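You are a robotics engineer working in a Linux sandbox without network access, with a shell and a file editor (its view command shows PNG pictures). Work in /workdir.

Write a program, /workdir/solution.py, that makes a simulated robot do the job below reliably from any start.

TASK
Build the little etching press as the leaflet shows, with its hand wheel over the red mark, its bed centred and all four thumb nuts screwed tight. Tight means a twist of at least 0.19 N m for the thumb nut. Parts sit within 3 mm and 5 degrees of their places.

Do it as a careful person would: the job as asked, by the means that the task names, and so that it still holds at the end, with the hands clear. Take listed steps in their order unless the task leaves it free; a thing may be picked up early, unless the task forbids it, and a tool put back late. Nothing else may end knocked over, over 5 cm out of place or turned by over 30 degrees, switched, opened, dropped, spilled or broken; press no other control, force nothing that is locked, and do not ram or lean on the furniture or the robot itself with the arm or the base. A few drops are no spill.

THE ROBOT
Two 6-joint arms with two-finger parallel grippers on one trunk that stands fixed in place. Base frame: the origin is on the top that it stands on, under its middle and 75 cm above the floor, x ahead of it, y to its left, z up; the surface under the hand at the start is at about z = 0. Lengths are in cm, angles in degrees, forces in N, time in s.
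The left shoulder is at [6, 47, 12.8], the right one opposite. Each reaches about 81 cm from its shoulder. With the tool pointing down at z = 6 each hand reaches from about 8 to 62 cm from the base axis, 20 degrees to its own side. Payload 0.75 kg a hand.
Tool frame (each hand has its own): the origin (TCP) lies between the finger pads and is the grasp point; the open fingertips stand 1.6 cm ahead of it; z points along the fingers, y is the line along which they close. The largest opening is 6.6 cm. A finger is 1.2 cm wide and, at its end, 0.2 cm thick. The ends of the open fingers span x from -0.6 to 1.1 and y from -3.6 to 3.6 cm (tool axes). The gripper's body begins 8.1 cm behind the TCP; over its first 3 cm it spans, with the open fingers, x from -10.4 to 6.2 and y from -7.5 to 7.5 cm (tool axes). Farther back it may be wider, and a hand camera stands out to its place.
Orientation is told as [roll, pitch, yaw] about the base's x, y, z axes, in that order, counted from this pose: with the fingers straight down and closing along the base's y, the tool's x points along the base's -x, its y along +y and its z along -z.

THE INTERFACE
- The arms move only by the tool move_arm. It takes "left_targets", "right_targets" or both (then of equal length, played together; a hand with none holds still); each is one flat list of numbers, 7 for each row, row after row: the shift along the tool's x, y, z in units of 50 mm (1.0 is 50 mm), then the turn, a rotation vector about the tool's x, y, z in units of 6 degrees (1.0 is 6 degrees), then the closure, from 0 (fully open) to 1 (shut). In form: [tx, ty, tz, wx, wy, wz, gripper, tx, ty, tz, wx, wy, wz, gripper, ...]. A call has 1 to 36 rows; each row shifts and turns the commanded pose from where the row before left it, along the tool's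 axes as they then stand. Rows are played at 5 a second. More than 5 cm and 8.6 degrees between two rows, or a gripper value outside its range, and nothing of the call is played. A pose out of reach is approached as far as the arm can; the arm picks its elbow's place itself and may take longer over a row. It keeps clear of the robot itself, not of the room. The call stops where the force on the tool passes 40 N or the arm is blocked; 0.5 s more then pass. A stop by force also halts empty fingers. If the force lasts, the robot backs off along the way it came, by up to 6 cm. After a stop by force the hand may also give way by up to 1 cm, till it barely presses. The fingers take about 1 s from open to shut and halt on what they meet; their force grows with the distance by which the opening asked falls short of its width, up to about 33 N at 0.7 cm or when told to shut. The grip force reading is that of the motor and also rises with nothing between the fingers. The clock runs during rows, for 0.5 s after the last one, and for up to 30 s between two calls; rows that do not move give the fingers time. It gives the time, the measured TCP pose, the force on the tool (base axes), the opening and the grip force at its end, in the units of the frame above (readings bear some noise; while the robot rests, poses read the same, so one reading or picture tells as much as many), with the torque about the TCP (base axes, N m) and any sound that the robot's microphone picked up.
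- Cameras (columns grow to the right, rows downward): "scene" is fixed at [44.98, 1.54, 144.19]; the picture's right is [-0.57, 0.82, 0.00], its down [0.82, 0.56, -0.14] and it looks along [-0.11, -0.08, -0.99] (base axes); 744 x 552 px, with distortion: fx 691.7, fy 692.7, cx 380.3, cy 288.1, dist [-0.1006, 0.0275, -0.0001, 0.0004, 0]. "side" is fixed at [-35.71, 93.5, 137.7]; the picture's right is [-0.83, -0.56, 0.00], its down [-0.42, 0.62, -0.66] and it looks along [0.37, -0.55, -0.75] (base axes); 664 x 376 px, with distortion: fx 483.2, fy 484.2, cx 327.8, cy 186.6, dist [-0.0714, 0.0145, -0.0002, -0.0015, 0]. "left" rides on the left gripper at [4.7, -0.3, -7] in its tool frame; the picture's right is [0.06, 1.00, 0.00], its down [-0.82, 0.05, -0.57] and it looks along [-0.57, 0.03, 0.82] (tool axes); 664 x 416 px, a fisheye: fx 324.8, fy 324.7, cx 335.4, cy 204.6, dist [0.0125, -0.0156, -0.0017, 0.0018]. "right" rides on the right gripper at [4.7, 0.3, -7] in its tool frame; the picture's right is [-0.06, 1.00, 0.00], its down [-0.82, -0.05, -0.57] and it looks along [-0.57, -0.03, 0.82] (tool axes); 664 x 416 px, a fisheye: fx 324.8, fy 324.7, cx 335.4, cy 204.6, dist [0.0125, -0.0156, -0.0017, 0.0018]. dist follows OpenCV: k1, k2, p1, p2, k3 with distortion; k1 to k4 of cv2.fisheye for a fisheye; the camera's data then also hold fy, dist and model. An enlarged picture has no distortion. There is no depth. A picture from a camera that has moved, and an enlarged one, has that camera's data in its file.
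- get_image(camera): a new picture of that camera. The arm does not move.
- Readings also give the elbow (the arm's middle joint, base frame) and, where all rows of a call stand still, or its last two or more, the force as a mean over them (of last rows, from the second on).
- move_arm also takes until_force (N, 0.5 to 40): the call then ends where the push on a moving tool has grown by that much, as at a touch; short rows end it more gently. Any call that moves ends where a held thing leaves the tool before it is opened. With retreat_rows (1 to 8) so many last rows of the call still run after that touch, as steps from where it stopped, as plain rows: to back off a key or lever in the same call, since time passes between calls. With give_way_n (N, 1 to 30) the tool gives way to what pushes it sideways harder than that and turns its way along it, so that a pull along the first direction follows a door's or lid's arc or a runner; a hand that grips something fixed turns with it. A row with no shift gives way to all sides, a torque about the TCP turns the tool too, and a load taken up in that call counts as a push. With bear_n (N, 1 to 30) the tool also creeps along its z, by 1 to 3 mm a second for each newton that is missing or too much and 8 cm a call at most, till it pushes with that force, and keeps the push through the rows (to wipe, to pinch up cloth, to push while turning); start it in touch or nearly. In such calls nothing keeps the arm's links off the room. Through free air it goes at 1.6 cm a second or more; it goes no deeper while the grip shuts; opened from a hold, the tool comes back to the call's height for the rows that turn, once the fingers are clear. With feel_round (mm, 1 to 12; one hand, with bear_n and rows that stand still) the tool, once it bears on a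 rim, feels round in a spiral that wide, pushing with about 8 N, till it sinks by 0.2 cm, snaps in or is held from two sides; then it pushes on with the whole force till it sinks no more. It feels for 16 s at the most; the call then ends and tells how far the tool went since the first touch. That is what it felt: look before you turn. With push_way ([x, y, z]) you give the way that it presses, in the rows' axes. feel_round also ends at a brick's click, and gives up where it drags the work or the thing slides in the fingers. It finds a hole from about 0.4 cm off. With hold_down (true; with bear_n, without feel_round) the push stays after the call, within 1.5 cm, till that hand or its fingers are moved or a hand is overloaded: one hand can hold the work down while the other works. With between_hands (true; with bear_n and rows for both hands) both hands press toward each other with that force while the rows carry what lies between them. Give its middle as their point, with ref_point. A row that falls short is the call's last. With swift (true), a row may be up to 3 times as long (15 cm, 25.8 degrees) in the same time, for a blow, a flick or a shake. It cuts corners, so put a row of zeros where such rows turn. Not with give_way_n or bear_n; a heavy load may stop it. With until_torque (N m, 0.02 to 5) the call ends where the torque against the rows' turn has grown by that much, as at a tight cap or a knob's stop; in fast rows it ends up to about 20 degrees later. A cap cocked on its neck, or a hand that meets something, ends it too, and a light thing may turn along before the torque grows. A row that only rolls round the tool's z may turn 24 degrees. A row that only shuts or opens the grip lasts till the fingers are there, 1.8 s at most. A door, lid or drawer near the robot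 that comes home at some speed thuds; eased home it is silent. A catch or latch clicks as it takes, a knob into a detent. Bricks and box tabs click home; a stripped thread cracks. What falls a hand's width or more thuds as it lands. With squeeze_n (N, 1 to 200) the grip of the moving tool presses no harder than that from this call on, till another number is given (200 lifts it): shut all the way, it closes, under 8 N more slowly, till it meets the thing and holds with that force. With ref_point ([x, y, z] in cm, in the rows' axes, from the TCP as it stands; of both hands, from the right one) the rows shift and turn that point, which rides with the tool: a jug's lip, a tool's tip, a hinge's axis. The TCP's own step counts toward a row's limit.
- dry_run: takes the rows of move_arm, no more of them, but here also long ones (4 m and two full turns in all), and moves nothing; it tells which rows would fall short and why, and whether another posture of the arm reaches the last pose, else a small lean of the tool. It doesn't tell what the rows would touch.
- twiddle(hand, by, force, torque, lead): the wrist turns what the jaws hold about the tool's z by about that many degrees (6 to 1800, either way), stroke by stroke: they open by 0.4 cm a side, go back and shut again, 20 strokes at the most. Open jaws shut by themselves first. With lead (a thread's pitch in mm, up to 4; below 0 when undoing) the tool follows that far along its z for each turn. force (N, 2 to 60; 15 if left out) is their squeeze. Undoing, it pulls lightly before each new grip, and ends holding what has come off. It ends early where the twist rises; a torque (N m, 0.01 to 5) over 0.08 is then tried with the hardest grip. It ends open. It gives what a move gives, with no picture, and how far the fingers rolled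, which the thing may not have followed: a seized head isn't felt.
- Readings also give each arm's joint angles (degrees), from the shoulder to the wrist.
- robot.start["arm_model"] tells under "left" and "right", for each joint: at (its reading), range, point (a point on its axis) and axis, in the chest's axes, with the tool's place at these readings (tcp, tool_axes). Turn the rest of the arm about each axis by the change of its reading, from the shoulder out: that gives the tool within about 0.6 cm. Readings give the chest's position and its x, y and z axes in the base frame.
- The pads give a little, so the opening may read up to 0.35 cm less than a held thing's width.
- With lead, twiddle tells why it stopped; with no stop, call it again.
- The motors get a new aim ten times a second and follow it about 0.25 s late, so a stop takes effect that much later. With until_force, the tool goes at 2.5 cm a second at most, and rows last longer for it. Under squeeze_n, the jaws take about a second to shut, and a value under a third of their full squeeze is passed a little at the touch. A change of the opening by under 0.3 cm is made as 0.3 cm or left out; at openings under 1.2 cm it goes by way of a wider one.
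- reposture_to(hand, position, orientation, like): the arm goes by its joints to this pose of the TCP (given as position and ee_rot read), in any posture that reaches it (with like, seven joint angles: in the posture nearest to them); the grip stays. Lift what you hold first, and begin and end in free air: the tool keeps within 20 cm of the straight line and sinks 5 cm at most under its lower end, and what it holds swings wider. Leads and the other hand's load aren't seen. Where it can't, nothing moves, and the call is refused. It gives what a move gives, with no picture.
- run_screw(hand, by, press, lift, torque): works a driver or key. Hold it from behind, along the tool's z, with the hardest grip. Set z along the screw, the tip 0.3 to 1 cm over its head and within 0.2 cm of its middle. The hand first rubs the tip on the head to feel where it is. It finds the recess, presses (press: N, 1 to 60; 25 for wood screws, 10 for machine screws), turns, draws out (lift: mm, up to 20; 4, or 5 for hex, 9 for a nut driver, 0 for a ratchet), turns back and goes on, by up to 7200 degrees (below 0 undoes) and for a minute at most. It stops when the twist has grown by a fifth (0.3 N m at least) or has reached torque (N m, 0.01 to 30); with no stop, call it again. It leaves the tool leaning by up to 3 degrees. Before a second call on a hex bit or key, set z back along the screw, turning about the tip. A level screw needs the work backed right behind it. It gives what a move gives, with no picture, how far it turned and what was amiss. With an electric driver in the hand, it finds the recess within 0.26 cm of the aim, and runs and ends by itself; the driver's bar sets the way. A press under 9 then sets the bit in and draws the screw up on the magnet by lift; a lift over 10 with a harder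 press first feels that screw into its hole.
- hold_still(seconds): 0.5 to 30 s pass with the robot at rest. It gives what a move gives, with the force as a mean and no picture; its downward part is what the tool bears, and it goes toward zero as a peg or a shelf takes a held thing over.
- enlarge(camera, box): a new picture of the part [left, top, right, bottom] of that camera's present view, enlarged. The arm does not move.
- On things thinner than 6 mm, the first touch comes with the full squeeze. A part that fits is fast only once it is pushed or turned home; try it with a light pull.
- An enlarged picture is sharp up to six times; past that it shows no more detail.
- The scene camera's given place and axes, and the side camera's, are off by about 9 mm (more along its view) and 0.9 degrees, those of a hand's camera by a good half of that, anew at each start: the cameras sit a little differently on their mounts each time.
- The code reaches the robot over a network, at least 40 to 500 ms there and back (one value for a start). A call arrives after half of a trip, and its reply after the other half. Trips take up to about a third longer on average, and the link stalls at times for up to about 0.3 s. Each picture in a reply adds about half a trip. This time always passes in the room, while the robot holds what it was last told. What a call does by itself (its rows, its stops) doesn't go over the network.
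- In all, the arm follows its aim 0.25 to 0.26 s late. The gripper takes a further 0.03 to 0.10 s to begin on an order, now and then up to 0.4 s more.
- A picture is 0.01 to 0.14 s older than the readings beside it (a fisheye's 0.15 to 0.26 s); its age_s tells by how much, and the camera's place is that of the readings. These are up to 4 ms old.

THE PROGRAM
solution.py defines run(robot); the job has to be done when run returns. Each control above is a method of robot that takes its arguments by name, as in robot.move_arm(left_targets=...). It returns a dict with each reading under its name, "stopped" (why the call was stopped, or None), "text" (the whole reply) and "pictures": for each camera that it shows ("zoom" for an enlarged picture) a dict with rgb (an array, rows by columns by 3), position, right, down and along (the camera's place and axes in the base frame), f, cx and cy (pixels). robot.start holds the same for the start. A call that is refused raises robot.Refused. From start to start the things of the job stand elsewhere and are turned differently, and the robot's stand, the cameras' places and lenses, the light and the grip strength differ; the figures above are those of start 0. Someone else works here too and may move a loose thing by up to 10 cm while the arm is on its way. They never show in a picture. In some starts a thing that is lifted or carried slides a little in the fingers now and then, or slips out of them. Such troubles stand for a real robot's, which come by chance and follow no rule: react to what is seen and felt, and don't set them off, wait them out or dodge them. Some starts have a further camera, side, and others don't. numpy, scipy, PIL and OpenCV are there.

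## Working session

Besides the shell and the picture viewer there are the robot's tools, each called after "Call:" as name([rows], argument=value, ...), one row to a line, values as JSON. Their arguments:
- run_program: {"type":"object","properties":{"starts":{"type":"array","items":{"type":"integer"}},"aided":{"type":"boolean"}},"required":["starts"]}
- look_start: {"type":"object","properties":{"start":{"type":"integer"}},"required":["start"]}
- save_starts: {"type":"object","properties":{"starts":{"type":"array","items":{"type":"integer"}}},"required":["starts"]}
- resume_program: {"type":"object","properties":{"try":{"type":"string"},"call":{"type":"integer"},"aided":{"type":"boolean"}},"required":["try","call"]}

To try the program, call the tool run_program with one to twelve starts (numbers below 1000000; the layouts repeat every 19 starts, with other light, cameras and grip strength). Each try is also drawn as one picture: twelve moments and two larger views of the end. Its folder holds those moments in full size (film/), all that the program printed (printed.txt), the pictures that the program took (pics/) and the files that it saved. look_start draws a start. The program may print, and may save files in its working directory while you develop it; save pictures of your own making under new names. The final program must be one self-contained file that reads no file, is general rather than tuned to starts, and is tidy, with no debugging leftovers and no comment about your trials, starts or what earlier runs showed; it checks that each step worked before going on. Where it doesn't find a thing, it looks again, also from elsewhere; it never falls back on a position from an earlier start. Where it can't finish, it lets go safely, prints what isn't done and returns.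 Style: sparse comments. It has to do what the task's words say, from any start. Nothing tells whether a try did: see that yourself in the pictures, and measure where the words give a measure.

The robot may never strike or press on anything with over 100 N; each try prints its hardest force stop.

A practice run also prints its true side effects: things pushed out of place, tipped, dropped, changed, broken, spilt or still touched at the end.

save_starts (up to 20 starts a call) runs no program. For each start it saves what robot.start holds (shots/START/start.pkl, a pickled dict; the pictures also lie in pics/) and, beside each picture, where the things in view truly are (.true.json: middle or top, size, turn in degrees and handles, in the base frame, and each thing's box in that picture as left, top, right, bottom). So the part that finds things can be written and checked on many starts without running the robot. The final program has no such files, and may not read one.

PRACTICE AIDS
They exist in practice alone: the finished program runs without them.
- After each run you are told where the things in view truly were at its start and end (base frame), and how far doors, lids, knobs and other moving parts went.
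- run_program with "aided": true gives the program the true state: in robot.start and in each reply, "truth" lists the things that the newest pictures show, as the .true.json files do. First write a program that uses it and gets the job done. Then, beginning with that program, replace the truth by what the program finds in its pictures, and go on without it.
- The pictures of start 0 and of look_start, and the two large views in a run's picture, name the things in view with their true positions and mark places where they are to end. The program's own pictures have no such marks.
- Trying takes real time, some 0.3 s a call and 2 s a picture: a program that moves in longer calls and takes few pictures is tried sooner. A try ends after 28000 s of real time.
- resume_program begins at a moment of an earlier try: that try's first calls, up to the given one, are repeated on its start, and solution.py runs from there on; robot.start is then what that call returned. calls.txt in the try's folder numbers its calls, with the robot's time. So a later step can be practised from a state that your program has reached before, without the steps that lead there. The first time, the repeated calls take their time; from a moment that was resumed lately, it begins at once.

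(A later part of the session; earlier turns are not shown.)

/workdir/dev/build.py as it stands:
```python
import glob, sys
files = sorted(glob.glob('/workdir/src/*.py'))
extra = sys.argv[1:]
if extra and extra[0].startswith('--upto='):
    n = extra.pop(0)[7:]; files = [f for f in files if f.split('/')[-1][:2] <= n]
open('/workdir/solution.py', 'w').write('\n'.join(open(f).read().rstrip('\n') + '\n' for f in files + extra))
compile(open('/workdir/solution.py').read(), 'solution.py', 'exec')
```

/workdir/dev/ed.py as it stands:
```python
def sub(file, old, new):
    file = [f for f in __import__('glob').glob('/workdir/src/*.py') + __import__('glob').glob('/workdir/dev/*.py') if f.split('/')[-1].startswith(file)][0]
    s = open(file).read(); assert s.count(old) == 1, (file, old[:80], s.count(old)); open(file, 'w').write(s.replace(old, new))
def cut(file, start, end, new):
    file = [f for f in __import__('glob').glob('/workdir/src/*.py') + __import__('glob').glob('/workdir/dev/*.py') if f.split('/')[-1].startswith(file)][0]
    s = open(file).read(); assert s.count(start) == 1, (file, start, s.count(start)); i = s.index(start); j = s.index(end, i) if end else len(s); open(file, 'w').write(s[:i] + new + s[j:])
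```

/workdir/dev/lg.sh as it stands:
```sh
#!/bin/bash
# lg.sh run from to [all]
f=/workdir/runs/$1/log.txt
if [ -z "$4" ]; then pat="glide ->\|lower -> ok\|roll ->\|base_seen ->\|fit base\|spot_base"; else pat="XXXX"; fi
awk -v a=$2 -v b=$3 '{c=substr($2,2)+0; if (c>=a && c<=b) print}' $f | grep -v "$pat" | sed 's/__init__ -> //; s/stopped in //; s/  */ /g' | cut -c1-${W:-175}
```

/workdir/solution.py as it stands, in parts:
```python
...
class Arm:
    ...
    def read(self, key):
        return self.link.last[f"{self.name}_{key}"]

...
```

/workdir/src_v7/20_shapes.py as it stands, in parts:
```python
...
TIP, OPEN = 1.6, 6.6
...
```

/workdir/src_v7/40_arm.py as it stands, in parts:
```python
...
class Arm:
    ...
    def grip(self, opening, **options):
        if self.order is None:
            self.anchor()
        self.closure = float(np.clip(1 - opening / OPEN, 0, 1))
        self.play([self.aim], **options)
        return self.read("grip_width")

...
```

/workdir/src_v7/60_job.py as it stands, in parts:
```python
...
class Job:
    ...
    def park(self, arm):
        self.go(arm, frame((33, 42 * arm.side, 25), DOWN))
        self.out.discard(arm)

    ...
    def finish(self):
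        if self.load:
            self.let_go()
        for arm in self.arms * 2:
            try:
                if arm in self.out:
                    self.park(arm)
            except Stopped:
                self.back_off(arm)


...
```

```bash
cd /workdir && cat src/10_geom.py; python3 dev/build.py; python3 -m pyflakes solution.py 2>&1 | head; python3 - <<'E'
import ast,re,collections
s=open('/workdir/solution.py').read(); t=ast.parse(s)
names=collections.Counter(re.findall(r'\b\w+\b',s))
for n in ast.walk(t):
    if isinstance(n,(ast.FunctionDef,ast.ClassDef)) and names[n.name]<2: print('unused def',n.name)
    if isinstance(n,ast.Attribute) and isinstance(n.ctx,ast.Store) and len(re.findall(r'\.'+n.attr+r'\b',s))<2: print('attr',n.attr)
    if isinstance(n,ast.Name) and isinstance(n.ctx,ast.Store) and names[n.id]<2: print('name',n.id)
    if isinstance(n,ast.FunctionDef):
        body={m.id for m in ast.walk(n) if isinstance(m,ast.Name) and isinstance(m.ctx,ast.Load)}
        for a in n.args.args:
            if a.arg not in body and a.arg not in('self','cls'): print('arg',n.name,a.arg)
        for m in ast.walk(n):
            if isinstance(m,ast.Name) and isinstance(m.ctx,ast.Store) and m.id not in body and m.id!='_': print('local',n.name,m.id)
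print(max(map(len,s.split('\n'))), sum(len(l)>140 for l in s.split('\n')), len(s.split('\n')))
E
```

```text
"""Builds the little etching press. Lengths are in cm and angles in degrees; poses are 4 x 4 matrices."""
import contextlib
import functools
import itertools

import cv2
import numpy as np
from scipy.linalg import block_diag
from scipy.ndimage import binary_fill_holes
from scipy.optimize import least_squares, linprog
from scipy.spatial import ConvexHull
from scipy.spatial.transform import Rotation

X, Y, Z = np.eye(3)
DOWN = np.diag([-1.0, 1.0, -1.0])
RNG = np.random.default_rng(0)
cv2.setNumThreads(1)


# ---------------------------------------------------------------- geometry

def rot(v):
    return cv2.Rodrigues(np.radians(np.array(v, float)))[0]


def rotvec(R):
    return np.degrees(Rotation.from_matrix(R[:3, :3]).as_rotvec())


def frame(p=(0, 0, 0), R=None):
    T = np.eye(4)
    T[:3, 3] = p
    if R is not None:
        T[:3, :3] = R
    return T


def inv(T):
    return frame(-T[:3, :3].T @ T[:3, 3], T[:3, :3].T)


def apply(T, P):
    return np.asarray(P, float) @ T[:3, :3].T + T[:3, 3]


def norm(v):
    v = np.asarray(v, float)
    return np.sqrt(np.einsum("...i,...i", v, v))


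def unit(v):
    v = np.asarray(v, float)
    return v / (norm(v)[..., None] + 1e-12)


def angle(a, b):
    return np.degrees(np.arccos(np.clip(unit(a) @ unit(b), -1, 1)))


def heading(v):
    return np.degrees(np.arctan2(v[1], v[0]))


def twist(d, pivot):
    """The motion that turns by d[3:6] about pivot and shifts by d[:3]."""
    R = rot(d[3:6])
    return frame(pivot - R @ pivot + d[:3], R)


def gap(A, B):
    """The shift and turn that take pose B to pose A."""
    return np.r_[A[:3, 3] - B[:3, 3], rotvec(A[:3, :3] @ B[:3, :3].T)]


def shifted(T, d):
    return frame(T[:3, 3] + d, T[:3, :3])


def swing(a, b):
    """The least rotation that takes direction a to direction b."""
    n = np.cross(unit(a), unit(b))
    return rot(unit(n) * angle(a, b)) if norm(n) > 1e-9 else np.eye(3)


def between(A, B, step, turn):
    """Poses on the straight way from A to B, without A."""
    d = gap(B, A)
    n = max(1, int(np.ceil(max(norm(d[:3]) / step, norm(d[3:]) / turn))))
    return [frame(A[:3, 3] + d[:3] * i / n, rot(d[3:] * i / n) @ A[:3, :3]) for i in range(1, n + 1)]


def across(axis):
    a = unit(np.cross(axis, X if abs(axis[0]) < 0.9 else Y))
    return a, np.cross(axis, a)


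def circle(centre, axis, r, n):
    a, b = across(unit(axis))
    t = np.arange(n)[:, None] * 2 * np.pi / n
    return centre + r * (a * np.cos(t) + b * np.sin(t)), b * np.cos(t) - a * np.sin(t)


def corners(lo, hi):
    return np.array(list(itertools.product(*zip(lo, hi))), float)


class Shape:
    """A thing's visible edges (sharp ones and outlines of round bodies) and the convex solids that it fills."""

    def __init__(self, spacing=0.25, spin=0):
        self.spacing, self.spin = spacing, spin    # spin: how far its turn about z is always in doubt
        self.edges = np.zeros((0, 8))    # point, tangent, radius of the round body, colour
        self.solids, self.bodies = [], []    # planes with bounding balls; corners with colours
        self.hull, self.skin = np.zeros((2, 0, 3))

    def add(self, P, T, r, colour):
        rows = np.c_[P, np.broadcast_to(T, P.shape), np.full(len(P), r), np.full(len(P), COLOURS.index(colour))]
        self.edges = np.r_[self.edges, rows]

    def line(self, a, b, colour, r=0.0, spacing=None):
        a, b = np.array(a, float), np.array(b, float)
        n = max(2, int(round(norm(b - a) / (spacing or self.spacing) + 0.13)))
        P = a + (b - a) * (np.arange(n)[:, None] + 0.8) / (n + 0.6)
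        for side in ((r, -r) if r else (0,)):
            self.add(P, unit(b - a), side, colour)

    def lines(self, points, colour, **more):
            self.line(a, b, colour, **more)

    def ring(self, centre, axis, r, colour, n=20):
        self.add(*circle(np.array(centre, float), axis, r, n), 0, colour)

    def solid(self, points, colour=None):
        hull, centre = ConvexHull(points), np.mean(points, 0)
        _, first = np.unique(hull.equations.round(5), axis=0, return_index=True)
        self.solids.append((hull.equations[first], centre, norm(points - centre).max()))
        self.bodies.append((points, colour))
        self.hull = np.r_[self.hull, points]
        pairs = {pair for face in hull.simplices for pair in itertools.combinations(sorted(face), 2)}
        skin = np.concatenate([points] + [np.linspace(points[a], points[b], 2 + int(norm(points[a] - points[b]) / 0.4)) for a, b in pairs])
        self.skin = np.r_[self.skin, skin[np.unique(np.round(skin / 0.3), axis=0, return_index=True)[1]]]

    def box(self, lo, hi, colour=None):
        P = corners(lo, hi)
        self.solid(P, colour)
        for a, b in itertools.combinations(P, 2):
            if colour and np.count_nonzero(a != b) == 1:
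                self.line(a, b, colour)
        return self

    def drum(self, a, b, r, colour=None, bevel=0.0, ends=(0, 1), n=20, spacing=None):
        a, b = np.array(a, float), np.array(b, float)
        axis = unit(b - a)
        self.solid(np.r_[circle(a + axis * bevel, axis, r, 12)[0], circle(b - axis * bevel, axis, r, 12)[0]], colour)
        if colour:
            self.line(a + axis * bevel, b - axis * bevel, colour, r, spacing)
            for end in ends:
                self.ring((a, b)[end], axis, r - bevel, colour, n)
        return self

    def include(self, other, T=np.eye(4)):
        E = other.edges.copy()
        E[:, :3], E[:, 3:6] = apply(T, E[:, :3]), E[:, 3:6] @ T[:3, :3].T
        self.edges = np.r_[self.edges, E]
        self.solids += [(planes @ inv(T), apply(T, centre), size) for planes, centre, size in other.solids]
        self.bodies += [(apply(T, points), colour) for points, colour in other.bodies]
        self.hull, self.skin = np.r_[self.hull, apply(T, other.hull)], np.r_[self.skin, apply(T, other.skin)]
        return self

    def outline(self, eye):
        """Edge points, tangents and colours as seen from eye."""
        P, T, r = self.edges[:, :3], self.edges[:, 3:6], self.edges[:, 6:7]
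        sight = eye - P
        sight = sight - T * np.sum(sight * T, 1, keepdims=True)
        lean = np.clip(np.abs(r) / (norm(sight)[:, None] + 1e-9), 0, 1)
        sight = unit(sight)
        return P + r * np.sqrt(1 - lean ** 2) * np.cross(T, sight) + np.abs(r) * lean * sight, T, self.edges[:, 7].astype(int)

    def hides(self, eye, P, margin=-0.04):
        hidden = np.zeros(len(P), bool)
        ray = P - eye
        length = norm(ray)
        for planes, centre, size in self.solids:
            ahead, far = ray @ (centre - eye) / length, norm(centre - eye)
            near = np.flatnonzero((far ** 2 - ahead ** 2 < (size + 0.1) ** 2) & (length > far - size) & ~hidden)
            if len(near):
                rate = planes[:, :3] @ ray[near].T + 1e-12
                t = (margin - planes[:, :3] @ eye - planes[:, 3])[:, None] / rate
                hidden[near] = np.where(rate < 0, t, 0).max(0, initial=0) < np.where(rate > 0, t, 1).min(0, initial=1)
        return hidden

    def distance(self, P, cap=2.0):
        """About how far each point lies outside the solids."""
        d = np.full(len(P), cap)
        for planes, centre, size in self.solids:
            near = np.flatnonzero(norm(P - centre) < size + cap)
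            if len(near):
                d[near] = np.minimum(d[near], (planes[:, :3] @ P[near].T + planes[:, 3:]).max(0))
        return d


def outside(P, placed):
    """About how far each point lies outside the placed shapes."""
    d = np.full(len(P), 2.0)
    for shape, T in placed:
        near = np.flatnonzero(norm(P - T[:3, 3]) < norm(shape.hull).max() + 2)
        if len(near):
            d[near] = np.minimum(d[near], shape.distance(apply(inv(T), P[near])))
    return d

python3.13: No module named pyflakes
149 7 2092
```

```bash
cd /workdir && cat > /tmp/e.py <<'E'
exec(open('/workdir/dev/ed.py').read())
sub('60_', '''                if arm in self.out:
                    self.park(arm)
''', '''                if arm in self.out:
                    arm.grip(min(arm.read("grip_width") + 1.2, OPEN))
                    self.park(arm)
''')
E
python3 /tmp/e.py; python3 dev/build.py dev/trace.py; du -sh runs; df -h /workdir | tail -1; for s in 114 115 116 119 120 123 126 127 129 131; do echo -n "$((s%19)) "; done
```

```text
21G	runs
/dev/vda        252G   23G   59G  28% /
0 1 2 5 6 9 12 13 15 17 
```

Call:
run_program(starts=[114,115,116,119,120,123,126,127,129,131], aided=true)

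```text
start 114: the program ran to its end; ended at 2285 s after 1262 calls; force stops 0; side effects: none; picture: runs/026_start114/film.png
truly, at the start (base frame, cm): bearing block middle [46.6, 22.7, 2.3], turned -156.0 degrees; bearing block middle [25.2, 6.6, 2.3], turned -76.0 degrees; bearing block middle [47.3, 11.6, 2.3], turned 42.0 degrees; bearing block middle [23.7, 21.1, 2.3], turned 93.0 degrees; lower press roller middle [37.9, 12.0, 2.6], turned -180.0 degrees; thin bed roller middle [35.8, 27.0, 2.0], turned -180.0 degrees; thin bed roller middle [41.8, 27.0, 2.0], turned -180.0 degrees; spacer sleeve middle [18.7, -23.3, 0.7], turned -77.0 degrees; spacer sleeve middle [19.1, -11.5, 0.7], turned 97.0 degrees; spacer sleeve middle [19.5, -52.6, 0.7], turned 31.0 degrees; spacer sleeve middle [18.6, -39.9, 0.7], turned -1.0 degrees; press bed middle [33.3, -21.3, 1.4], turned -90.0 degrees; top press roller middle [39.9, -36.6, 3.9], turned -180.0 degrees; bridge bar middle [27.3, 26.5, 1.3], turned -90.0 degrees; bridge bar middle [29.3, 34.4, 1.3], turned 91.0 degrees; thumb nut middle [12.1, -13.5, 0.9], turned -154.0 degrees
truly, at the end (base frame, cm): bearing block middle [32.8, -1.5, 3.5], turned -90.0 degrees; bearing block middle [32.8, -11.5, 3.5], turned 90.0 degrees; bearing block middle [32.9, -1.5, 7.9], turned 89.0 degrees; bearing block middle [32.8, -11.6, 7.9], turned 90.0 degrees; lower press roller middle [32.8, -6.6, 4.3], turned 180.0 degrees; thin bed roller middle [40.3, -6.5, 5.0], turned 0.0 degrees; thin bed roller middle [25.3, -6.5, 5.0], turned 0.0 degrees; spacer sleeve middle [29.8, -11.5, 5.7], turned 41.0 degrees; spacer sleeve middle [29.8, -1.5, 5.7], turned -85.0 degrees; spacer sleeve middle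 [35.8, -1.6, 5.7], turned -62.0 degrees; spacer sleeve middle [35.8, -11.5, 5.7], turned 170.0 degrees; press bed middle [32.8, -6.4, 6.4], turned 90.0 degrees; top press roller middle [32.9, -8.3, 8.7], turned 180.0 degrees; bridge bar middle [32.8, -11.6, 9.9], turned -90.0 degrees; bridge bar middle [32.8, -1.5, 9.9], turned -91.0 degrees; thumb nut middle [29.8, -11.5, 11.2], turned -50.0 degrees

start 115: the program ran to its end; ended at 2350 s after 1306 calls; force stops 0; side effects: none; picture: runs/026_start115/film.png
truly, at the start (base frame, cm): bearing block middle [45.4, 6.0, 2.3], turned 76.0 degrees; bearing block middle [47.7, 21.2, 2.3], turned 179.0 degrees; bearing block middle [18.6, 7.9, 0.9], turned -64.0 degrees; bearing block middle [19.9, 18.1, 2.1], turned 102.0 degrees; lower press roller middle [37.9, 12.0, 2.6], turned 180.0 degrees; thin bed roller middle [35.8, 27.0, 2.0], turned 180.0 degrees; thin bed roller middle [41.8, 27.0, 2.0], turned 180.0 degrees; spacer sleeve middle [49.0, -39.9, 1.5], turned 97.0 degrees; spacer sleeve middle [18.2, -8.9, 0.7], turned 162.0 degrees; spacer sleeve middle [25.1, -40.6, 1.5], turned 11.0 degrees; spacer sleeve middle [18.3, -42.3, 0.7], turned -27.0 degrees; press bed middle [33.3, -21.3, 1.4], turned -90.0 degrees; top press roller middle [39.9, -36.6, 3.9], turned -180.0 degrees; bridge bar middle [27.8, 39.2, 0.5], turned -9.0 degrees; bridge bar middle [27.3, 31.5, 1.3], turned -90.0 degrees; thumb nut middle [48.9, -20.5, 1.7], turned 36.0 degrees
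truly, at the end (base frame, cm): bearing block middle [32.7, -11.6, 7.9], turned -90.0 degrees; bearing block middle [32.8, -11.5, 3.5], turned -90.0 degrees; bearing block middle [32.8, -1.5, 7.9], turned -91.0 degrees; bearing block middle [32.8, -1.5, 3.5], turned -90.0 degrees; lower press roller middle [32.9, -6.5, 4.3], turned 180.0 degrees; thin bed roller middle [40.3, -6.6, 5.0], turned -180.0 degrees; thin bed roller middle [25.3, -6.6, 5.0], turned 0.0 degrees; spacer sleeve middle [35.8, -11.5, 5.7], turned -164.0 degrees; spacer sleeve middle [29.8, -1.5, 5.7], turned 112.0 degrees; spacer sleeve middle [29.8, -11.6, 5.7], turned 152.0 degrees; spacer sleeve middle [35.8, -1.6, 5.7], turned 121.0 degrees; press bed middle [32.8, -6.6, 6.4], turned -90.0 degrees; top press roller middle [32.7, -8.2, 8.7], turned 180.0 degrees; bridge bar middle [32.7, -11.6, 9.9], turned -90.0 degrees; bridge bar middle [32.8, -1.5, 9.9], turned 89.0 degrees; thumb nut middle [35.8, -11.5, 11.2], turned -173.0 degrees

start 116: the program ran to its end; ended at 2275 s after 1217 calls; force stops 0; side effects: none; picture: runs/026_start116/film.png
truly, at the start (base frame, cm): bearing block middle [22.2, 11.7, 2.3], turned 76.0 degrees; bearing block middle [45.3, 14.7, 2.3], turned 37.0 degrees; bearing block middle [27.6, 24.4, 2.3], turned 71.0 degrees; bearing block middle [51.4, 31.8, 2.0], turned 139.0 degrees; lower press roller middle [37.9, 17.0, 2.6], turned 180.0 degrees; thin bed roller middle [35.8, 32.0, 2.0], turned 180.0 degrees; thin bed roller middle [41.8, 32.0, 2.0], turned 180.0 degrees; spacer sleeve middle [49.0, -15.4, 1.5], turned 73.0 degrees; spacer sleeve middle [18.1, -24.8, 0.7], turned 25.0 degrees; spacer sleeve middle [18.7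, -33.1, 0.7], turned 66.0 degrees; spacer sleeve middle [12.1, -34.5, 0.7], turned 87.0 degrees; press bed middle [22.9, -14.9, 1.4], turned -81.0 degrees; top press roller middle [39.9, -31.6, 3.9], turned -180.0 degrees; bridge bar middle [27.1, 35.5, 1.3], turned 107.0 degrees; bridge bar middle [27.4, 49.3, 0.5], turned -106.0 degrees; thumb nut middle [48.6, -32.9, 1.7], turned 163.0 degrees
truly, at the end (base frame, cm): bearing block middle [32.9, 3.5, 3.5], turned -91.0 degrees; bearing block middle [32.8, -6.6, 7.9], turned 90.0 degrees; bearing block middle [32.7, -6.6, 3.5], turned 90.0 degrees; bearing block middle [32.8, 3.5, 7.9], turned -91.0 degrees; lower press roller middle [32.8, -1.5, 4.3], turned 179.0 degrees; thin bed roller middle [25.3, -1.5, 5.0], turned 180.0 degrees; thin bed roller middle [40.3, -1.6, 5.0], turned 180.0 degrees; spacer sleeve middle [35.9, -6.5, 5.7], turned 114.0 degrees; spacer sleeve middle [29.8, -6.5, 5.7], turned 116.0 degrees; spacer sleeve middle [29.8, 3.4, 5.7], turned -109.0 degrees; spacer sleeve middle [35.8, 3.5, 5.7], turned -78.0 degrees; press bed middle [32.9, -1.6, 6.4], turned -90.0 degrees; top press roller middle [32.8, -3.2, 8.7], turned 180.0 degrees; bridge bar middle [32.8, -6.6, 9.9], turned -90.0 degrees; bridge bar middle [32.8, 3.5, 9.9], turned 89.0 degrees; thumb nut middle [35.8, -6.5, 11.2], turned -20.0 degrees

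start 119: the program ran to its end; ended at 2192 s after 1261 calls; force stops 0; side effects: none; picture: runs/026_start119/film.png
truly, at the start (base frame, cm): bearing block middle [48.0, -0.1, 2.3], turned 35.0 degrees; bearing block middle [47.9, 8.2, 2.3], turned -57.0 degrees; bearing block middle [18.7, 15.4, 1.5], turned 31.0 degrees; bearing block middle [18.5, 3.0, 1.5], turned -33.0 degrees; lower press roller middle [37.9, 12.0, 2.6], turned 180.0 degrees; thin bed roller middle [35.8, 27.0, 2.0], turned 180.0 degrees; thin bed roller middle [41.8, 27.0, 2.0], turned 180.0 degrees; spacer sleeve middle [19.1, -30.4, 0.7], turned -51.0 degrees; spacer sleeve middle [18.7, -14.4, 0.7], turned 71.0 degrees; spacer sleeve middle [18.9, -42.4, 0.7], turned 6.0 degrees; spacer sleeve middle [25.4, -42.0, 1.5], turned 99.0 degrees; press bed middle [40.1, -19.8, 1.4], turned -97.0 degrees; top press roller middle [39.9, -36.6, 3.9], turned -180.0 degrees; bridge bar middle [27.3, 26.5, 1.3], turned -90.0 degrees; bridge bar middle [26.8, 35.4, 1.1], turned -136.0 degrees; thumb nut middle [48.8, -29.4, 1.7], turned -82.0 degrees
truly, at the end (base frame, cm): bearing block middle [32.8, -1.5, 7.9], turned 89.0 degrees; bearing block middle [32.8, -11.5, 7.9], turned -90.0 degrees; bearing block middle [32.8, -1.4, 3.5], turned -90.0 degrees; bearing block middle [32.8, -11.5, 3.5], turned 90.0 degrees; lower press roller middle [32.8, -6.6, 4.3], turned -180.0 degrees; thin bed roller middle [40.3, -6.5, 5.0], turned 0.0 degrees; thin bed roller middle [25.3, -6.6, 5.0], turned 0.0 degrees; spacer sleeve middle [35.8, -11.5, 5.7], turned -82.0 degrees; spacer sleeve middle [29.8, -11.5, 5.7], turned 105.0 degrees; spacer sleeve middle [35.8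, -1.5, 5.7], turned 155.0 degrees; spacer sleeve middle [29.9, -1.5, 5.7], turned -51.0 degrees; press bed middle [32.8, -6.4, 6.4], turned 90.0 degrees; top press roller middle [32.8, -8.1, 8.7], turned 180.0 degrees; bridge bar middle [32.8, -11.5, 9.9], turned 90.0 degrees; bridge bar middle [32.8, -1.5, 9.9], turned 89.0 degrees; thumb nut middle [29.8, -11.5, 11.2], turned 87.0 degrees

start 120: the program ran to its end; ended at 1814 s after 1212 calls; force stops 0; side effects: none; picture: runs/026_start120/film.png
truly, at the start (base frame, cm): bearing block middle [27.3, 15.0, 2.3], turned -27.0 degrees; bearing block middle [22.0, 25.1, 2.3], turned -91.0 degrees; bearing block middle [46.8, 4.2, 2.3], turned -4.0 degrees; bearing block middle [47.4, 14.1, 2.3], turned -30.0 degrees; lower press roller middle [37.9, 17.0, 2.6], turned 180.0 degrees; thin bed roller middle [35.8, 32.0, 2.0], turned 180.0 degrees; thin bed roller middle [41.8, 32.0, 2.0], turned 180.0 degrees; spacer sleeve middle [27.2, -21.6, 1.5], turned 164.0 degrees; spacer sleeve middle [45.3, -28.6, 1.5], turned -125.0 degrees; spacer sleeve middle [24.5, -42.1, 1.5], turned 69.0 degrees; spacer sleeve middle [5.7, -35.6, 0.7], turned -35.0 degrees; press bed middle [33.3, -16.3, 1.4], turned -90.0 degrees; top press roller middle [39.9, -31.6, 3.9], turned -180.0 degrees; bridge bar middle [34.9, 46.8, 0.5], turned 95.0 degrees; bridge bar middle [28.7, 33.3, 1.3], turned 103.0 degrees; thumb nut middle [18.7, -27.9, 0.9], turned 106.0 degrees
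truly, at the end (base frame, cm): bearing block middle [32.8, -6.6, 3.5], turned 90.0 degrees; bearing block middle [32.8, 3.6, 3.5], turned -90.0 degrees; bearing block middle [32.8, 3.5, 7.9], turned 90.0 degrees; bearing block middle [32.7, -6.6, 7.9], turned -90.0 degrees; lower press roller middle [32.8, -1.6, 4.3], turned -180.0 degrees; thin bed roller middle [25.3, -1.6, 5.0], turned 0.0 degrees; thin bed roller middle [40.3, -1.5, 5.0], turned 0.0 degrees; spacer sleeve middle [35.8, -6.5, 5.7], turned 87.0 degrees; spacer sleeve middle [29.8, 3.5, 5.7], turned 10.0 degrees; spacer sleeve middle [29.8, -6.5, 5.7], turned 43.0 degrees; spacer sleeve middle [35.9, 3.5, 5.7], turned 166.0 degrees; press bed middle [32.9, -1.5, 6.4], turned 90.0 degrees; top press roller middle [32.7, -3.1, 8.7], turned 180.0 degrees; bridge bar middle [32.8, 3.4, 9.9], turned 89.0 degrees; bridge bar middle [32.8, -6.5, 9.9], turned 90.0 degrees; thumb nut middle [35.8, -6.5, 11.2], turned -125.0 degrees

start 123: the program ran to its end; ended at 1965 s after 1276 calls; force stops 0; side effects: none; picture: runs/026_start123/film.png
truly, at the start (base frame, cm): bearing block middle [27.3, 11.5, 2.3], turned -90.0 degrees; bearing block middle [46.8, 24.7, 2.3], turned 160.0 degrees; bearing block middle [18.2, 8.6, 1.5], turned -179.0 degrees; bearing block middle [18.2, 21.7, 1.5], turned -152.0 degrees; lower press roller middle [37.9, 17.0, 2.6], turned 180.0 degrees; thin bed roller middle [35.8, 32.0, 2.0], turned 180.0 degrees; thin bed roller middle [41.8, 32.0, 2.0], turned 180.0 degrees; spacer sleeve middle [47.8, -22.9, 1.5], turned -67.0 degrees; spacer sleeve middle [18.8, -23.3, 0.7], turned -36.0 degrees; spacer sleeve middle [17.8, -41.9, 0.7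], turned -102.0 degrees; spacer sleeve middle [18.5, -33.6, 0.7], turned -9.0 degrees; press bed middle [26.8, -15.5, 1.4], turned -79.0 degrees; top press roller middle [39.9, -31.6, 3.9], turned -180.0 degrees; bridge bar middle [35.1, 47.6, 0.5], turned -44.0 degrees; bridge bar middle [27.0, 30.9, 1.3], turned 153.0 degrees; thumb nut middle [46.0, -17.4, 1.7], turned 29.0 degrees
truly, at the end (base frame, cm): bearing block middle [32.8, 3.5, 7.9], turned -91.0 degrees; bearing block middle [32.8, -6.5, 7.9], turned 90.0 degrees; bearing block middle [32.9, -6.5, 3.5], turned 90.0 degrees; bearing block middle [32.9, 3.5, 3.5], turned 90.0 degrees; lower press roller middle [32.9, -1.4, 4.3], turned 180.0 degrees; thin bed roller middle [25.4, -1.5, 5.0], turned 180.0 degrees; thin bed roller middle [40.3, -1.6, 5.0], turned 180.0 degrees; spacer sleeve middle [35.8, -6.5, 5.7], turned 79.0 degrees; spacer sleeve middle [29.8, -6.5, 5.7], turned 174.0 degrees; spacer sleeve middle [35.8, 3.5, 5.7], turned 143.0 degrees; spacer sleeve middle [29.8, 3.6, 5.7], turned 143.0 degrees; press bed middle [32.9, -1.5, 6.4], turned 90.0 degrees; top press roller middle [32.8, -3.2, 8.7], turned -180.0 degrees; bridge bar middle [32.8, -6.5, 9.9], turned -90.0 degrees; bridge bar middle [32.8, 3.5, 9.9], turned 89.0 degrees; thumb nut middle [29.8, -6.5, 11.2], turned -176.0 degrees

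start 126: the program ran to its end; ended at 1765 s after 1240 calls; force stops 0; side effects: none; picture: runs/026_start126/film.png
truly, at the start (base frame, cm): bearing block middle [27.1, 16.2, 2.3], turned 171.0 degrees; bearing block middle [47.3, 30.9, 2.3], turned -157.0 degrees; bearing block middle [18.0, 23.0, 1.9], turned 66.0 degrees; bearing block middle [46.4, 20.2, 2.3], turned -45.0 degrees; lower press roller middle [37.9, 17.0, 2.6], turned -180.0 degrees; thin bed roller middle [35.8, 32.0, 2.0], turned -180.0 degrees; thin bed roller middle [41.8, 32.0, 2.0], turned -180.0 degrees; spacer sleeve middle [29.6, -28.2, 1.5], turned 176.0 degrees; spacer sleeve middle [31.8, -24.6, 1.5], turned 162.0 degrees; spacer sleeve middle [25.4, -40.2, 1.5], turned 111.0 degrees; spacer sleeve middle [18.0, -35.6, 0.7], turned -10.0 degrees; press bed middle [33.3, -16.3, 1.4], turned -90.0 degrees; top press roller middle [39.9, -31.6, 3.9], turned -180.0 degrees; bridge bar middle [29.0, 28.6, 1.3], turned 106.0 degrees; bridge bar middle [27.8, 40.2, 1.2], turned 6.0 degrees; thumb nut middle [48.2, -12.2, 1.7], turned 159.0 degrees
truly, at the end (base frame, cm): bearing block middle [32.8, 3.6, 3.5], turned -90.0 degrees; bearing block middle [32.7, -6.5, 3.5], turned -90.0 degrees; bearing block middle [32.8, 3.5, 7.9], turned 90.0 degrees; bearing block middle [32.8, -6.6, 7.9], turned -90.0 degrees; lower press roller middle [32.7, -1.5, 4.3], turned 180.0 degrees; thin bed roller middle [25.3, -1.5, 5.0], turned 0.0 degrees; thin bed roller middle [40.3, -1.6, 5.0], turned 180.0 degrees; spacer sleeve middle [29.8, 3.5, 5.7], turned 16.0 degrees; spacer sleeve middle [29.8, -6.5, 5.7], turned 157.0 degrees; spacer sleeve middle [35.8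, -6.5, 5.7], turned -174.0 degrees; spacer sleeve middle [35.8, 3.5, 5.7], turned -173.0 degrees; press bed middle [32.8, -1.4, 6.4], turned -90.0 degrees; top press roller middle [32.8, -3.0, 8.7], turned -180.0 degrees; bridge bar middle [32.8, -6.6, 9.9], turned -90.0 degrees; bridge bar middle [32.8, 3.5, 9.9], turned -90.0 degrees; thumb nut middle [35.8, 3.5, 11.2], turned -37.0 degrees

start 127: the program ran to its end; ended at 1657 s after 1158 calls; force stops 0; side effects: none; picture: runs/026_start127/film.png
truly, at the start (base frame, cm): bearing block middle [13.7, 14.5, 1.5], turned -16.0 degrees; bearing block middle [42.3, 39.0, 2.3], turned 35.0 degrees; bearing block middle [23.1, 17.2, 2.3], turned -61.0 degrees; bearing block middle [17.8, 24.1, 2.3], turned -86.0 degrees; lower press roller middle [32.9, 17.0, 2.6], turned -180.0 degrees; thin bed roller middle [30.8, 32.0, 2.0], turned -180.0 degrees; thin bed roller middle [36.8, 32.0, 2.0], turned -180.0 degrees; spacer sleeve middle [35.4, -45.4, 0.7], turned 2.0 degrees; spacer sleeve middle [13.8, -22.4, 0.7], turned 166.0 degrees; spacer sleeve middle [17.8, -45.2, 0.7], turned -72.0 degrees; spacer sleeve middle [13.5, -37.0, 0.7], turned -175.0 degrees; press bed middle [25.5, -15.1, 1.4], turned 100.0 degrees; top press roller middle [34.9, -31.6, 3.9], turned -180.0 degrees; bridge bar middle [22.3, 31.5, 1.3], turned -90.0 degrees; bridge bar middle [27.6, 41.0, 1.1], turned 50.0 degrees; thumb nut middle [41.5, -16.7, 1.7], turned -48.0 degrees
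truly, at the end (base frame, cm): bearing block middle [27.8, -6.5, 3.5], turned 89.0 degrees; bearing block middle [27.8, -6.6, 7.9], turned -90.0 degrees; bearing block middle [27.8, 3.5, 7.9], turned 90.0 degrees; bearing block middle [27.8, 3.5, 3.5], turned 90.0 degrees; lower press roller middle [27.7, -1.5, 4.3], turned 0.0 degrees; thin bed roller middle [20.3, -1.6, 5.0], turned 0.0 degrees; thin bed roller middle [35.3, -1.5, 5.0], turned 0.0 degrees; spacer sleeve middle [24.8, -6.5, 5.7], turned 2.0 degrees; spacer sleeve middle [24.9, 3.5, 5.7], turned -43.0 degrees; spacer sleeve middle [30.9, 3.4, 5.7], turned -165.0 degrees; spacer sleeve middle [30.8, -6.5, 5.7], turned 123.0 degrees; press bed middle [27.8, -1.5, 6.4], turned -90.0 degrees; top press roller middle [27.8, -3.1, 8.7], turned 180.0 degrees; bridge bar middle [27.8, 3.5, 9.9], turned 90.0 degrees; bridge bar middle [27.8, -6.5, 9.9], turned -90.0 degrees; thumb nut middle [24.8, -6.5, 11.2], turned 101.0 degrees

start 129: the program ran to its end; ended at 962 s after 573 calls; force stops 0; side effects: none; picture: runs/026_start129/film.png
truly, at the start (base frame, cm): bearing block middle [42.3, 15.7, 2.3], turned -94.0 degrees; bearing block middle [13.8, 6.3, 1.5], turned -9.0 degrees; bearing block middle [22.3, 21.5, 2.3], turned -90.0 degrees; bearing block middle [40.9, 27.9, 2.3], turned -12.0 degrees; lower press roller middle [32.9, 17.0, 2.6], turned 180.0 degrees; thin bed roller middle [30.8, 32.0, 2.0], turned 180.0 degrees; thin bed roller middle [36.8, 32.0, 2.0], turned 180.0 degrees; spacer sleeve middle [41.8, -30.8, 1.5], turned 93.0 degrees; spacer sleeve middle [40.4, -8.2, 1.5], turned -177.0 degrees; spacer sleeve middle [19.9, -49.7, 0.7], turned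 52.0 degrees; spacer sleeve middle [13.8, -34.7, 0.7], turned 135.0 degrees; press bed middle [28.3, -16.3, 1.4], turned -90.0 degrees; top press roller middle [34.9, -31.6, 3.9], turned -180.0 degrees; bridge bar middle [22.3, 29.3, 1.3], turned 179.0 degrees; bridge bar middle [26.8, 40.8, 1.1], turned -167.0 degrees; thumb nut middle [42.7, -35.0, 1.7], turned -49.0 degrees
truly, at the end (base frame, cm): bearing block middle [27.8, 3.6, 3.5], turned 90.0 degrees; bearing block middle [27.8, -6.6, 3.5], turned 90.0 degrees; bearing block middle [22.3, 21.5, 2.3], turned -90.0 degrees; bearing block middle [40.9, 27.9, 2.3], turned -12.0 degrees; lower press roller middle [27.8, -1.5, 4.3], turned -180.0 degrees; thin bed roller middle [35.3, -1.4, 5.0], turned 180.0 degrees; thin bed roller middle [20.3, -1.4, 5.0], turned 0.0 degrees; spacer sleeve middle [24.8, 3.5, 5.7], turned 61.0 degrees; spacer sleeve middle [24.9, -6.5, 5.7], turned -6.0 degrees; spacer sleeve middle [30.9, -6.5, 5.7], turned -96.0 degrees; spacer sleeve middle [30.9, 3.5, 5.7], turned 0.0 degrees; press bed middle [32.1, -1.5, 6.4], turned -90.0 degrees; top press roller middle [34.9, -31.6, 3.9], turned 180.0 degrees; bridge bar middle [22.3, 29.3, 1.3], turned 179.0 degrees; bridge bar middle [26.8, 40.9, 1.1], turned -167.0 degrees; thumb nut middle [42.7, -35.0, 1.7], turned -49.0 degrees
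Not finished: the bed is not centred. Not in place: bearing block, bearing block, top roller, bridge bar, bridge bar, thumb nut, thumb nut, thumb nut, thumb nut. Nuts not tight: 4.

start 131: the program ran to its end; ended at 1933 s after 1258 calls; force stops 0; side effects: none; picture: runs/026_start131/film.png
truly, at the start (base frame, cm): bearing block middle [51.4, 21.6, 2.1], turned 49.0 degrees; bearing block middle [44.7, 37.1, 0.9], turned -82.0 degrees; bearing block middle [29.7, 10.8, 2.3], turned -76.0 degrees; bearing block middle [27.3, 21.5, 2.3], turned -90.0 degrees; lower press roller middle [37.8, 12.0, 2.6], turned -180.0 degrees; thin bed roller middle [35.8, 27.0, 2.0], turned -180.0 degrees; thin bed roller middle [41.8, 27.0, 2.0], turned -180.0 degrees; spacer sleeve middle [23.4, -32.2, 1.5], turned 138.0 degrees; spacer sleeve middle [51.2, -29.5, 0.7], turned 92.0 degrees; spacer sleeve middle [19.2, -43.9, 0.7], turned 65.0 degrees; spacer sleeve middle [20.1, -38.4, 0.7], turned -94.0 degrees; press bed middle [34.3, -19.2, 1.4], turned 95.0 degrees; top press roller middle [39.9, -36.6, 3.9], turned -180.0 degrees; bridge bar middle [27.3, 26.5, 1.3], turned -90.0 degrees; bridge bar middle [27.0, 35.8, 1.1], turned 146.0 degrees; thumb nut middle [18.1, -15.7, 0.9], turned 106.0 degrees
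truly, at the end (base frame, cm): bearing block middle [32.8, -1.5, 3.5], turned 90.0 degrees; bearing block middle [32.8, -1.5, 7.9], turned -90.0 degrees; bearing block middle [32.8, -11.6, 7.9], turned 90.0 degrees; bearing block middle [32.7, -11.6, 3.5], turned 90.0 degrees; lower press roller middle [32.8, -6.5, 4.3], turned 179.0 degrees; thin bed roller middle [25.3, -6.5, 5.0], turned 180.0 degrees; thin bed roller middle [40.3, -6.5, 5.0], turned 180.0 degrees; spacer sleeve middle [29.8, -11.5, 5.7], turned 67.0 degrees; spacer sleeve middle [35.8, -1.5, 5.7], turned -80.0 degrees; spacer sleeve middle [29.8, -1.5, 5.7], turned -69.0 degrees; spacer sleeve middle [35.8, -11.5, 5.7], turned -68.0 degrees; press bed middle [32.8, -6.5, 6.4], turned 90.0 degrees; top press roller middle [32.8, -8.1, 8.7], turned 180.0 degrees; bridge bar middle [32.8, -11.6, 9.9], turned 90.0 degrees; bridge bar middle [32.8, -1.5, 9.9], turned 89.0 degrees; thumb nut middle [29.8, -11.5, 11.2], turned -144.0 degrees
```

```bash
cd /workdir; n=$(grep "======== bed" runs/026_start129/log.txt | awk '{print substr($2,2)}'); W=190 bash dev/lg.sh 026_start129 $n 600 all | cut -c1-200 | head -120
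```

```text
 670 c366 fit base 0.63 n286 d[ 0.03 -0.03 -0.02 -0.03 -0.05 -0.09] s-2 all 0.63
 670 c366 base_seen -> [ 0.02 -0.02 -0.02 -0.03 -0.05 -0.09]
 670 c366 fit sleeve 0.73 n60 d[ 0.08 -0.02 0. 0.02 0.19 -0. ] s0 all 0.73
 670 c366 check_seat -> SEATED [0. 0. 0.] TRUE [0. 0. 0.] t0
 670 c366 fill ======== bed [0. 0. 4.4] cpu132 MB289
 670 c366 plan 2.7 right (27.9,-16.7,1.4) l0 e95 r0.00 o6.6 | right (27.5,-1.9,6.4) l0 e50 r0.35 o6.6
 678 c371 fit bed 0.91 n182 d[ 0. 0.05 -0. 0.08 -0.26 0.06] s0 all 0.90 0.90 0.91 0.90
 678 c371 recognise -> True [ 27.91 -16.62 1.4 ] yaw-1 tilt0.1 TRUE [ 0. -0. -0.] t0
 678 c371 plan 2.3 right (27.9,-16.6,1.4) l0 e95 r0.00 o6.6 | right (27.5,-1.9,6.4) l0 e50 r0.35 o6.6
 678 c371 pick right (27.9,-16.6,1.4) l0 e95 r0.00 o6.6
 683 c373 glide -> z4.11 miss [-0.09 -0.04 -0.13 -0.25 0.05 0.6 ] F[-0.2 0.4 1.4]
 683 c373 lower -> ok
 684 c374 glide -> z2.70 miss [ 0.02 -0.07 -0.04 -0.07 0.21 0.03] F[0.6 0.1 1. ]
 684 c374 lower -> ok
 688 c376 glide -> z8.20 miss [ 0.05 0.02 0.29 0.22 -0.09 -0.03] F[ 0.1 0. -4.4]
 688 c376 pick -> ok w5.75
 688 c376 plan 2.2 right (27.5,-1.9,6.4) l0 e49 r0.35 o6.6
 690 c377 STOP move_arm row 6 (right hand): the held thing left the tool; the commanded pose is now the measured one []
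 690 c377 go RAISED Stopped('row 6 (right hand): the held thing left the tool; the commanded pose is now the measured one')
 690 c377 back_off BACK right
 692 c378 anchor -> () F [0.2, 0.0, -0.1] [-0.03, 0.01, -0.02]
 692 c379 back_off BACK right
 693 c380 anchor -> () F [-0.1, 0.3, -0.4] [-0.03, 0.01, 0.02]
 694 c381 search SEARCH bed [28.38 -7.87 0. ]
 711 c391 survey -> 3
 711 c391 note bed STRAY [ 28.6 -15.8 1.4] t0
 711 c391 find bed next 0.50 | 0.74 [ 28.61 -15.72 1.4 ] yaw-2 tilt0.1
 711 c391 search -> FOUND True
 711 c391 plan 2.7 right (28.6,-15.7,1.4) l0 e93 r0.00 o6.6 | right (27.5,-1.9,6.4) l0 e50 r0.35 o6.6
 719 c396 fit bed 0.63 n186 d[-0.71 -0.55 0.01 1.78 0.36 -0.88] s0 all 0.63 0.61
 719 c396 recognise -> True [ 27.86 -16.27 1.4 ] yaw-3 tilt0.0
 719 c396 plan 2.3 right (27.9,-16.3,1.4) l0 e95 r0.00 o6.6 | right (27.5,-1.9,6.4) l0 e50 r0.35 o6.6
 719 c396 pick right (27.9,-16.3,1.4) l0 e95 r0.00 o6.6
 724 c398 glide -> z4.11 miss [-0.08 -0.07 -0.08 -0.16 -0.11 0.11] F[ 0.7 -0.3 1.8]
 724 c398 lower -> ok
 725 c399 glide -> z2.70 miss [ 0.1 0.04 -0.1 -0.08 0.06 0.15] F[0.7 0.2 1.6]
 725 c399 lower -> ok
 729 c401 glide -> z8.20 miss [ 0.11 0.03 0.13 0.3 -0.04 -0.12] F[-0.7 -0.3 -4.2]
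 729 c401 pick -> ok w5.75
 729 c401 plan 6.3 right (8.0,-12.0,0.6) l0 e103 r0.00 o6.6 | right (8.0,-12.0,0.6) l0 e102 r0.00 o6.6 | right (27.5,-1.9,6.4) l0 e50 r0.35 o6.6
 735 c405 fit bed 0.46 n152 d[ -0.07 -0.18 -0.15 -15.99 8.88 -0.11] s0 all 0.45 0.45 0.46 0.45 0.39 0.45 0.20 0.30
 735 c405 inspect -> True held [0.39 0.03 1.38] w5.75
 735 c405 plan 6.3 right (8.0,-12.0,0.6) l6 e108 r0.00 o6.6 | right (8.0,-12.0,0.6) l0 e102 r0.00 o6.6 | right (27.5,-1.9,6.4) l0 e50 r0.35 o6.6
 735 c405 put_down right (8.0,-12.0,0.6) l6 e108 r0.00 o6.6
 738 c406 glide -> z4.33 miss [ 0.06 -0.22 -0.17 -0.34 -0.22 0.68] F[ 1.7 2.4 -2.3]
 738 c406 lower -> ok
 739 c407 glide -> z2.83 miss [-0.02 -0.14 -0.13 -0.21 0.33 -0.12] F[0.4 0.1 3.2]
 739 c407 lower -> ok
 741 c408 glide -> z1.78 miss [-0. -0.22 -0.43 -0.7 -0. -0.43] F[-1.3 -3.2 15.1]
 741 c408 lower -> ok
 741 c408 release 
 744 c410 glide -> z6.93 miss [-0.05 -0.15 -0.16 -0.25 0.04 -0.32] F[-0.3 -0.8 -1.6]
 744 c410 plan 2.3 right (8.0,-11.8,0.9) l1 e103 r0.00 o6.6 | right (27.5,-1.9,6.4) l0 e50 r0.35 o6.6
 748 c415 fit bed 0.50 n181 d[-0.07 0.05 0.22 2.91 -1.66 -0.53] s0 all 0.50 0.29
 748 c415 recognise -> True [ 7.93 -11.71 1.11] yaw60 tilt4.0
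 748 c415 plan 2.3 right (7.9,-11.7,1.1) l4 e105 r0.00 o6.6 | right (27.5,-1.9,6.4) l0 e50 r0.35 o6.6
 748 c415 pick right (7.9,-11.7,1.1) l4 e105 r0.00 o6.6
 753 c417 glide -> z4.53 miss [ 0. 0.11 0.11 0.43 -0. 0.1 ] F[1. 1. 1.1]
 753 c417 lower -> ok
 754 c418 glide -> z2.38 miss [ 0.04 -0. 0. -0.02 0.19 0.2 ] F[0.2 0.7 0.5]
 754 c418 lower -> ok
 758 c420 glide -> z7.88 miss [-0.03 0.01 0.19 0.21 -0.14 -0.08] F[-0.1 -0.3 -4.5]
 758 c420 pick -> ok w5.81
 758 c420 plan 2.3 right (27.5,-1.9,6.4) l0 e50 r0.35 o6.6
 762 c424 fit bed 0.48 n144 d[ 1.45 -0.07 -0.22 -0.28 11.07 -0.31] s0 all 0.43 0.43 0.48 0.44 0.42 0.28 0.29 0.34
 762 c424 inspect -> True held [1.89 0.06 1.48] w5.81
 762 c424 fit base 0.77 n131 d[-0.04 -0.05 0. -0.05 0.06 0.07] s-1 all 0.77
 762 c424 base_seen -> [-0.03 -0.04 0. -0.05 0.06 0.07]
 762 c424 plan 5.9 right (8.0,-12.0,0.6) l1 e105 r0.00 o6.6 | right (8.0,-12.0,0.6) l0 e102 r0.00 o6.6 | right (27.5,-1.9,6.4) l0 e50 r0.35 o6.6
 769 c428 fit bed 0.49 n148 d[ 0.05 0.08 -0.01 -1.55 0.87 0.34] s0 all 0.47 0.49 0.48 0.48 0.32 0.25 0.09 0.29
 769 c428 inspect -> True held [1.99 0.07 1.49] w5.81
 769 c428 plan 6.3 right (8.0,-12.0,0.6) l1 e107 r0.00 o6.6 | right (8.0,-12.0,0.6) l0 e102 r0.00 o6.6 | right (27.5,-1.9,6.4) l0 e50 r0.35 o6.6
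 769 c428 put_down right (8.0,-12.0,0.6) l1 e107 r0.00 o6.6
 773 c429 glide -> z4.45 miss [-0.11 -0.02 0.06 -0.05 0.22 0.55] F[ 0. -0.4 -0.7]
 773 c429 lower -> ok
 774 c430 glide -> z2.95 miss [ 0. -0.06 -0.19 -0.09 0.07 -0.01] F[-0.1 -0.3 0.7]
 774 c430 lower -> ok
 775 c431 glide -> z1.90 miss [ 0.05 -0.22 -0.42 -0.53 0.06 -0.17] F[ 0.3 -1.5 11.6]
 775 c431 lower -> ok
 775 c431 release 
 778 c433 glide -> z7.05 miss [-0.01 -0.01 -0.21 -0.16 0.03 -0.37] F[-0.5 -0.8 -2.1]
 778 c433 plan 2.3 right (8.0,-11.8,0.9) l1 e102 r0.00 o6.6 | right (27.5,-1.9,6.4) l0 e50 r0.35 o6.6
 782 c438 fit bed 0.59 n182 d[-0. 0.01 0.19 2.96 -1.38 -0.3 ] s0 all 0.59 0.33
 782 c438 recognise -> True [ 7.95 -11.75 1.08] yaw60 tilt3.8
 782 c438 plan 2.3 right (7.9,-11.7,1.1) l4 e105 r0.00 o6.6 | right (27.5,-1.9,6.4) l0 e50 r0.35 o6.6
 782 c438 pick right (7.9,-11.7,1.1) l4 e105 r0.00 o6.6
 786 c440 glide -> z4.48 miss [ 0.04 0.15 0.06 0.34 -0.36 0.34] F[-0.5 0.6 2. ]
 786 c440 lower -> ok
 787 c441 glide -> z4.48 miss [-0.04 -0.17 0.01 -0.25 0.44 0.04] F[ 0.1 -3.2 -0.9]
 788 c442 glide -> z4.48 miss [ 0.05 0.07 -0.11 -0.34 -0.22 -0.6 ] F[-0.9 2.8 -1.3]
 790 c443 glide -> z2.35 miss [-0.06 0.18 0.09 0.49 0.07 0.39] F[ 0.1 -0.3 0.8]
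 790 c443 lower -> ok
 793 c445 glide -> z7.85 miss [-0.11 -0.02 0.1 0.37 0.18 0.01] F[-1.4 0.2 -3. ]
 793 c445 pick -> ok w5.81
 793 c445 plan 6.4 right (8.0,-12.0,0.6) l1 e103 r0.03 o6.6 | right (8.0,-12.0,0.6) l0 e102 r0.00 o6.6 | right (27.5,-1.9,6.4) l0 e50 r0.35 o6.6
 796 c449 fit bed 0.58 n143 d[ 0.36 0.55 -0.16 6.66 -3.35 0.96] s0 all 0.26 0.58 0.34 0.58 0.36 0.58 0.21 0.34
 796 c449 inspect -> True held [1.09 0.03 1.35] w5.8
 796 c449 plan 7.6 right (8.0,-12.0,0.6) l17 e116 r0.18 o6.6 | right (8.0,-12.0,0.6) l0 e102 r0.00 o6.6 | right (27.5,-1.9,6.4) l0 e50 r0.35 o6.6
 796 c449 put_down right (8.0,-12.0,0.6) l17 e116 r0.18 o6.6
 800 c450 glide -> z3.97 miss [ 0.01 0.18 0.08 0.21 -0.04 0.32] F[-0.2 3.7 -2.7]
 800 c450 lower -> ok
 801 c451 glide -> z2.47 miss [ 0.06 0.13 -0.02 -0.3 0.01 -0.42] F[-0.1 0.4 0.3]
 801 c451 lower -> ok
 802 c452 glide -> z1.42 miss [ 0.11 -0.06 -0.29 -0.13 -0.11 -0.44] F[-1.5 -4.5 9.6]
 802 c452 lower -> ok
 802 c452 release 
 806 c454 glide -> z6.57 miss [ 0.07 -0.1 -0.24 -0.17 -0.24 -0.12] F[ 0.6 -0.4 -2.3]
 806 c454 plan 2.3 right (7.9,-11.9,0.7) l0 e102 r0.00 o6.6 | right (27.5,-1.9,6.4) l0 e50 r0.35 o6.6
 810 c459 fit bed 0.61 n185 d[ 0.01 0.01 0.06 1.23 -0.65 -0.75] s0 all 0.61 0.41
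 810 c459 recognise -> True [ 7.88 -11.92 0.8 ] yaw60 tilt1.5
 810 c459 plan 2.3 right (7.9,-11.9,0.8) l1 e104 r0.00 o6.6 | right (27.5,-1.9,6.4) l0 e50 r0.35 o6.6
 810 c459 pick right (7.9,-11.9,0.8) l1 e104 r0.00 o6.6
 815 c461 glide -> z3.77 miss [-0. 0.24 0.09 0.39 -0.12 0.25] F[-0.3 0.8 0.5]
 815 c461 lower -> ok
 816 c462 glide -> z3.77 miss [-0.04 -0.06 0.05 -0.05 0.13 0.24] F[-0.2 -3.2 0. ]
 817 c463 glide -> z2.09 miss [ 0.02 -0. -0.02 -0.17 0.01 -0.43] F[-0.1 0.1 1.6]
 817 c463 lower -> ok
 821 c465 glide -> z7.59 miss [ 0. -0. 0.18 0.39 -0.25 0.12] F[ 0.5 0.6 -4.3]
 821 c465 pick -> ok w5.77
 821 c465 plan 6.3 right (8.0,-12.0,0.6) l0 e103 r0.00 o6.6 | right (8.0,-12.0,0.6) l0 e102 r0.00 o6.6 | right (27.5,-1.9,6.4) l0 e50 r0.35 o6.6
```

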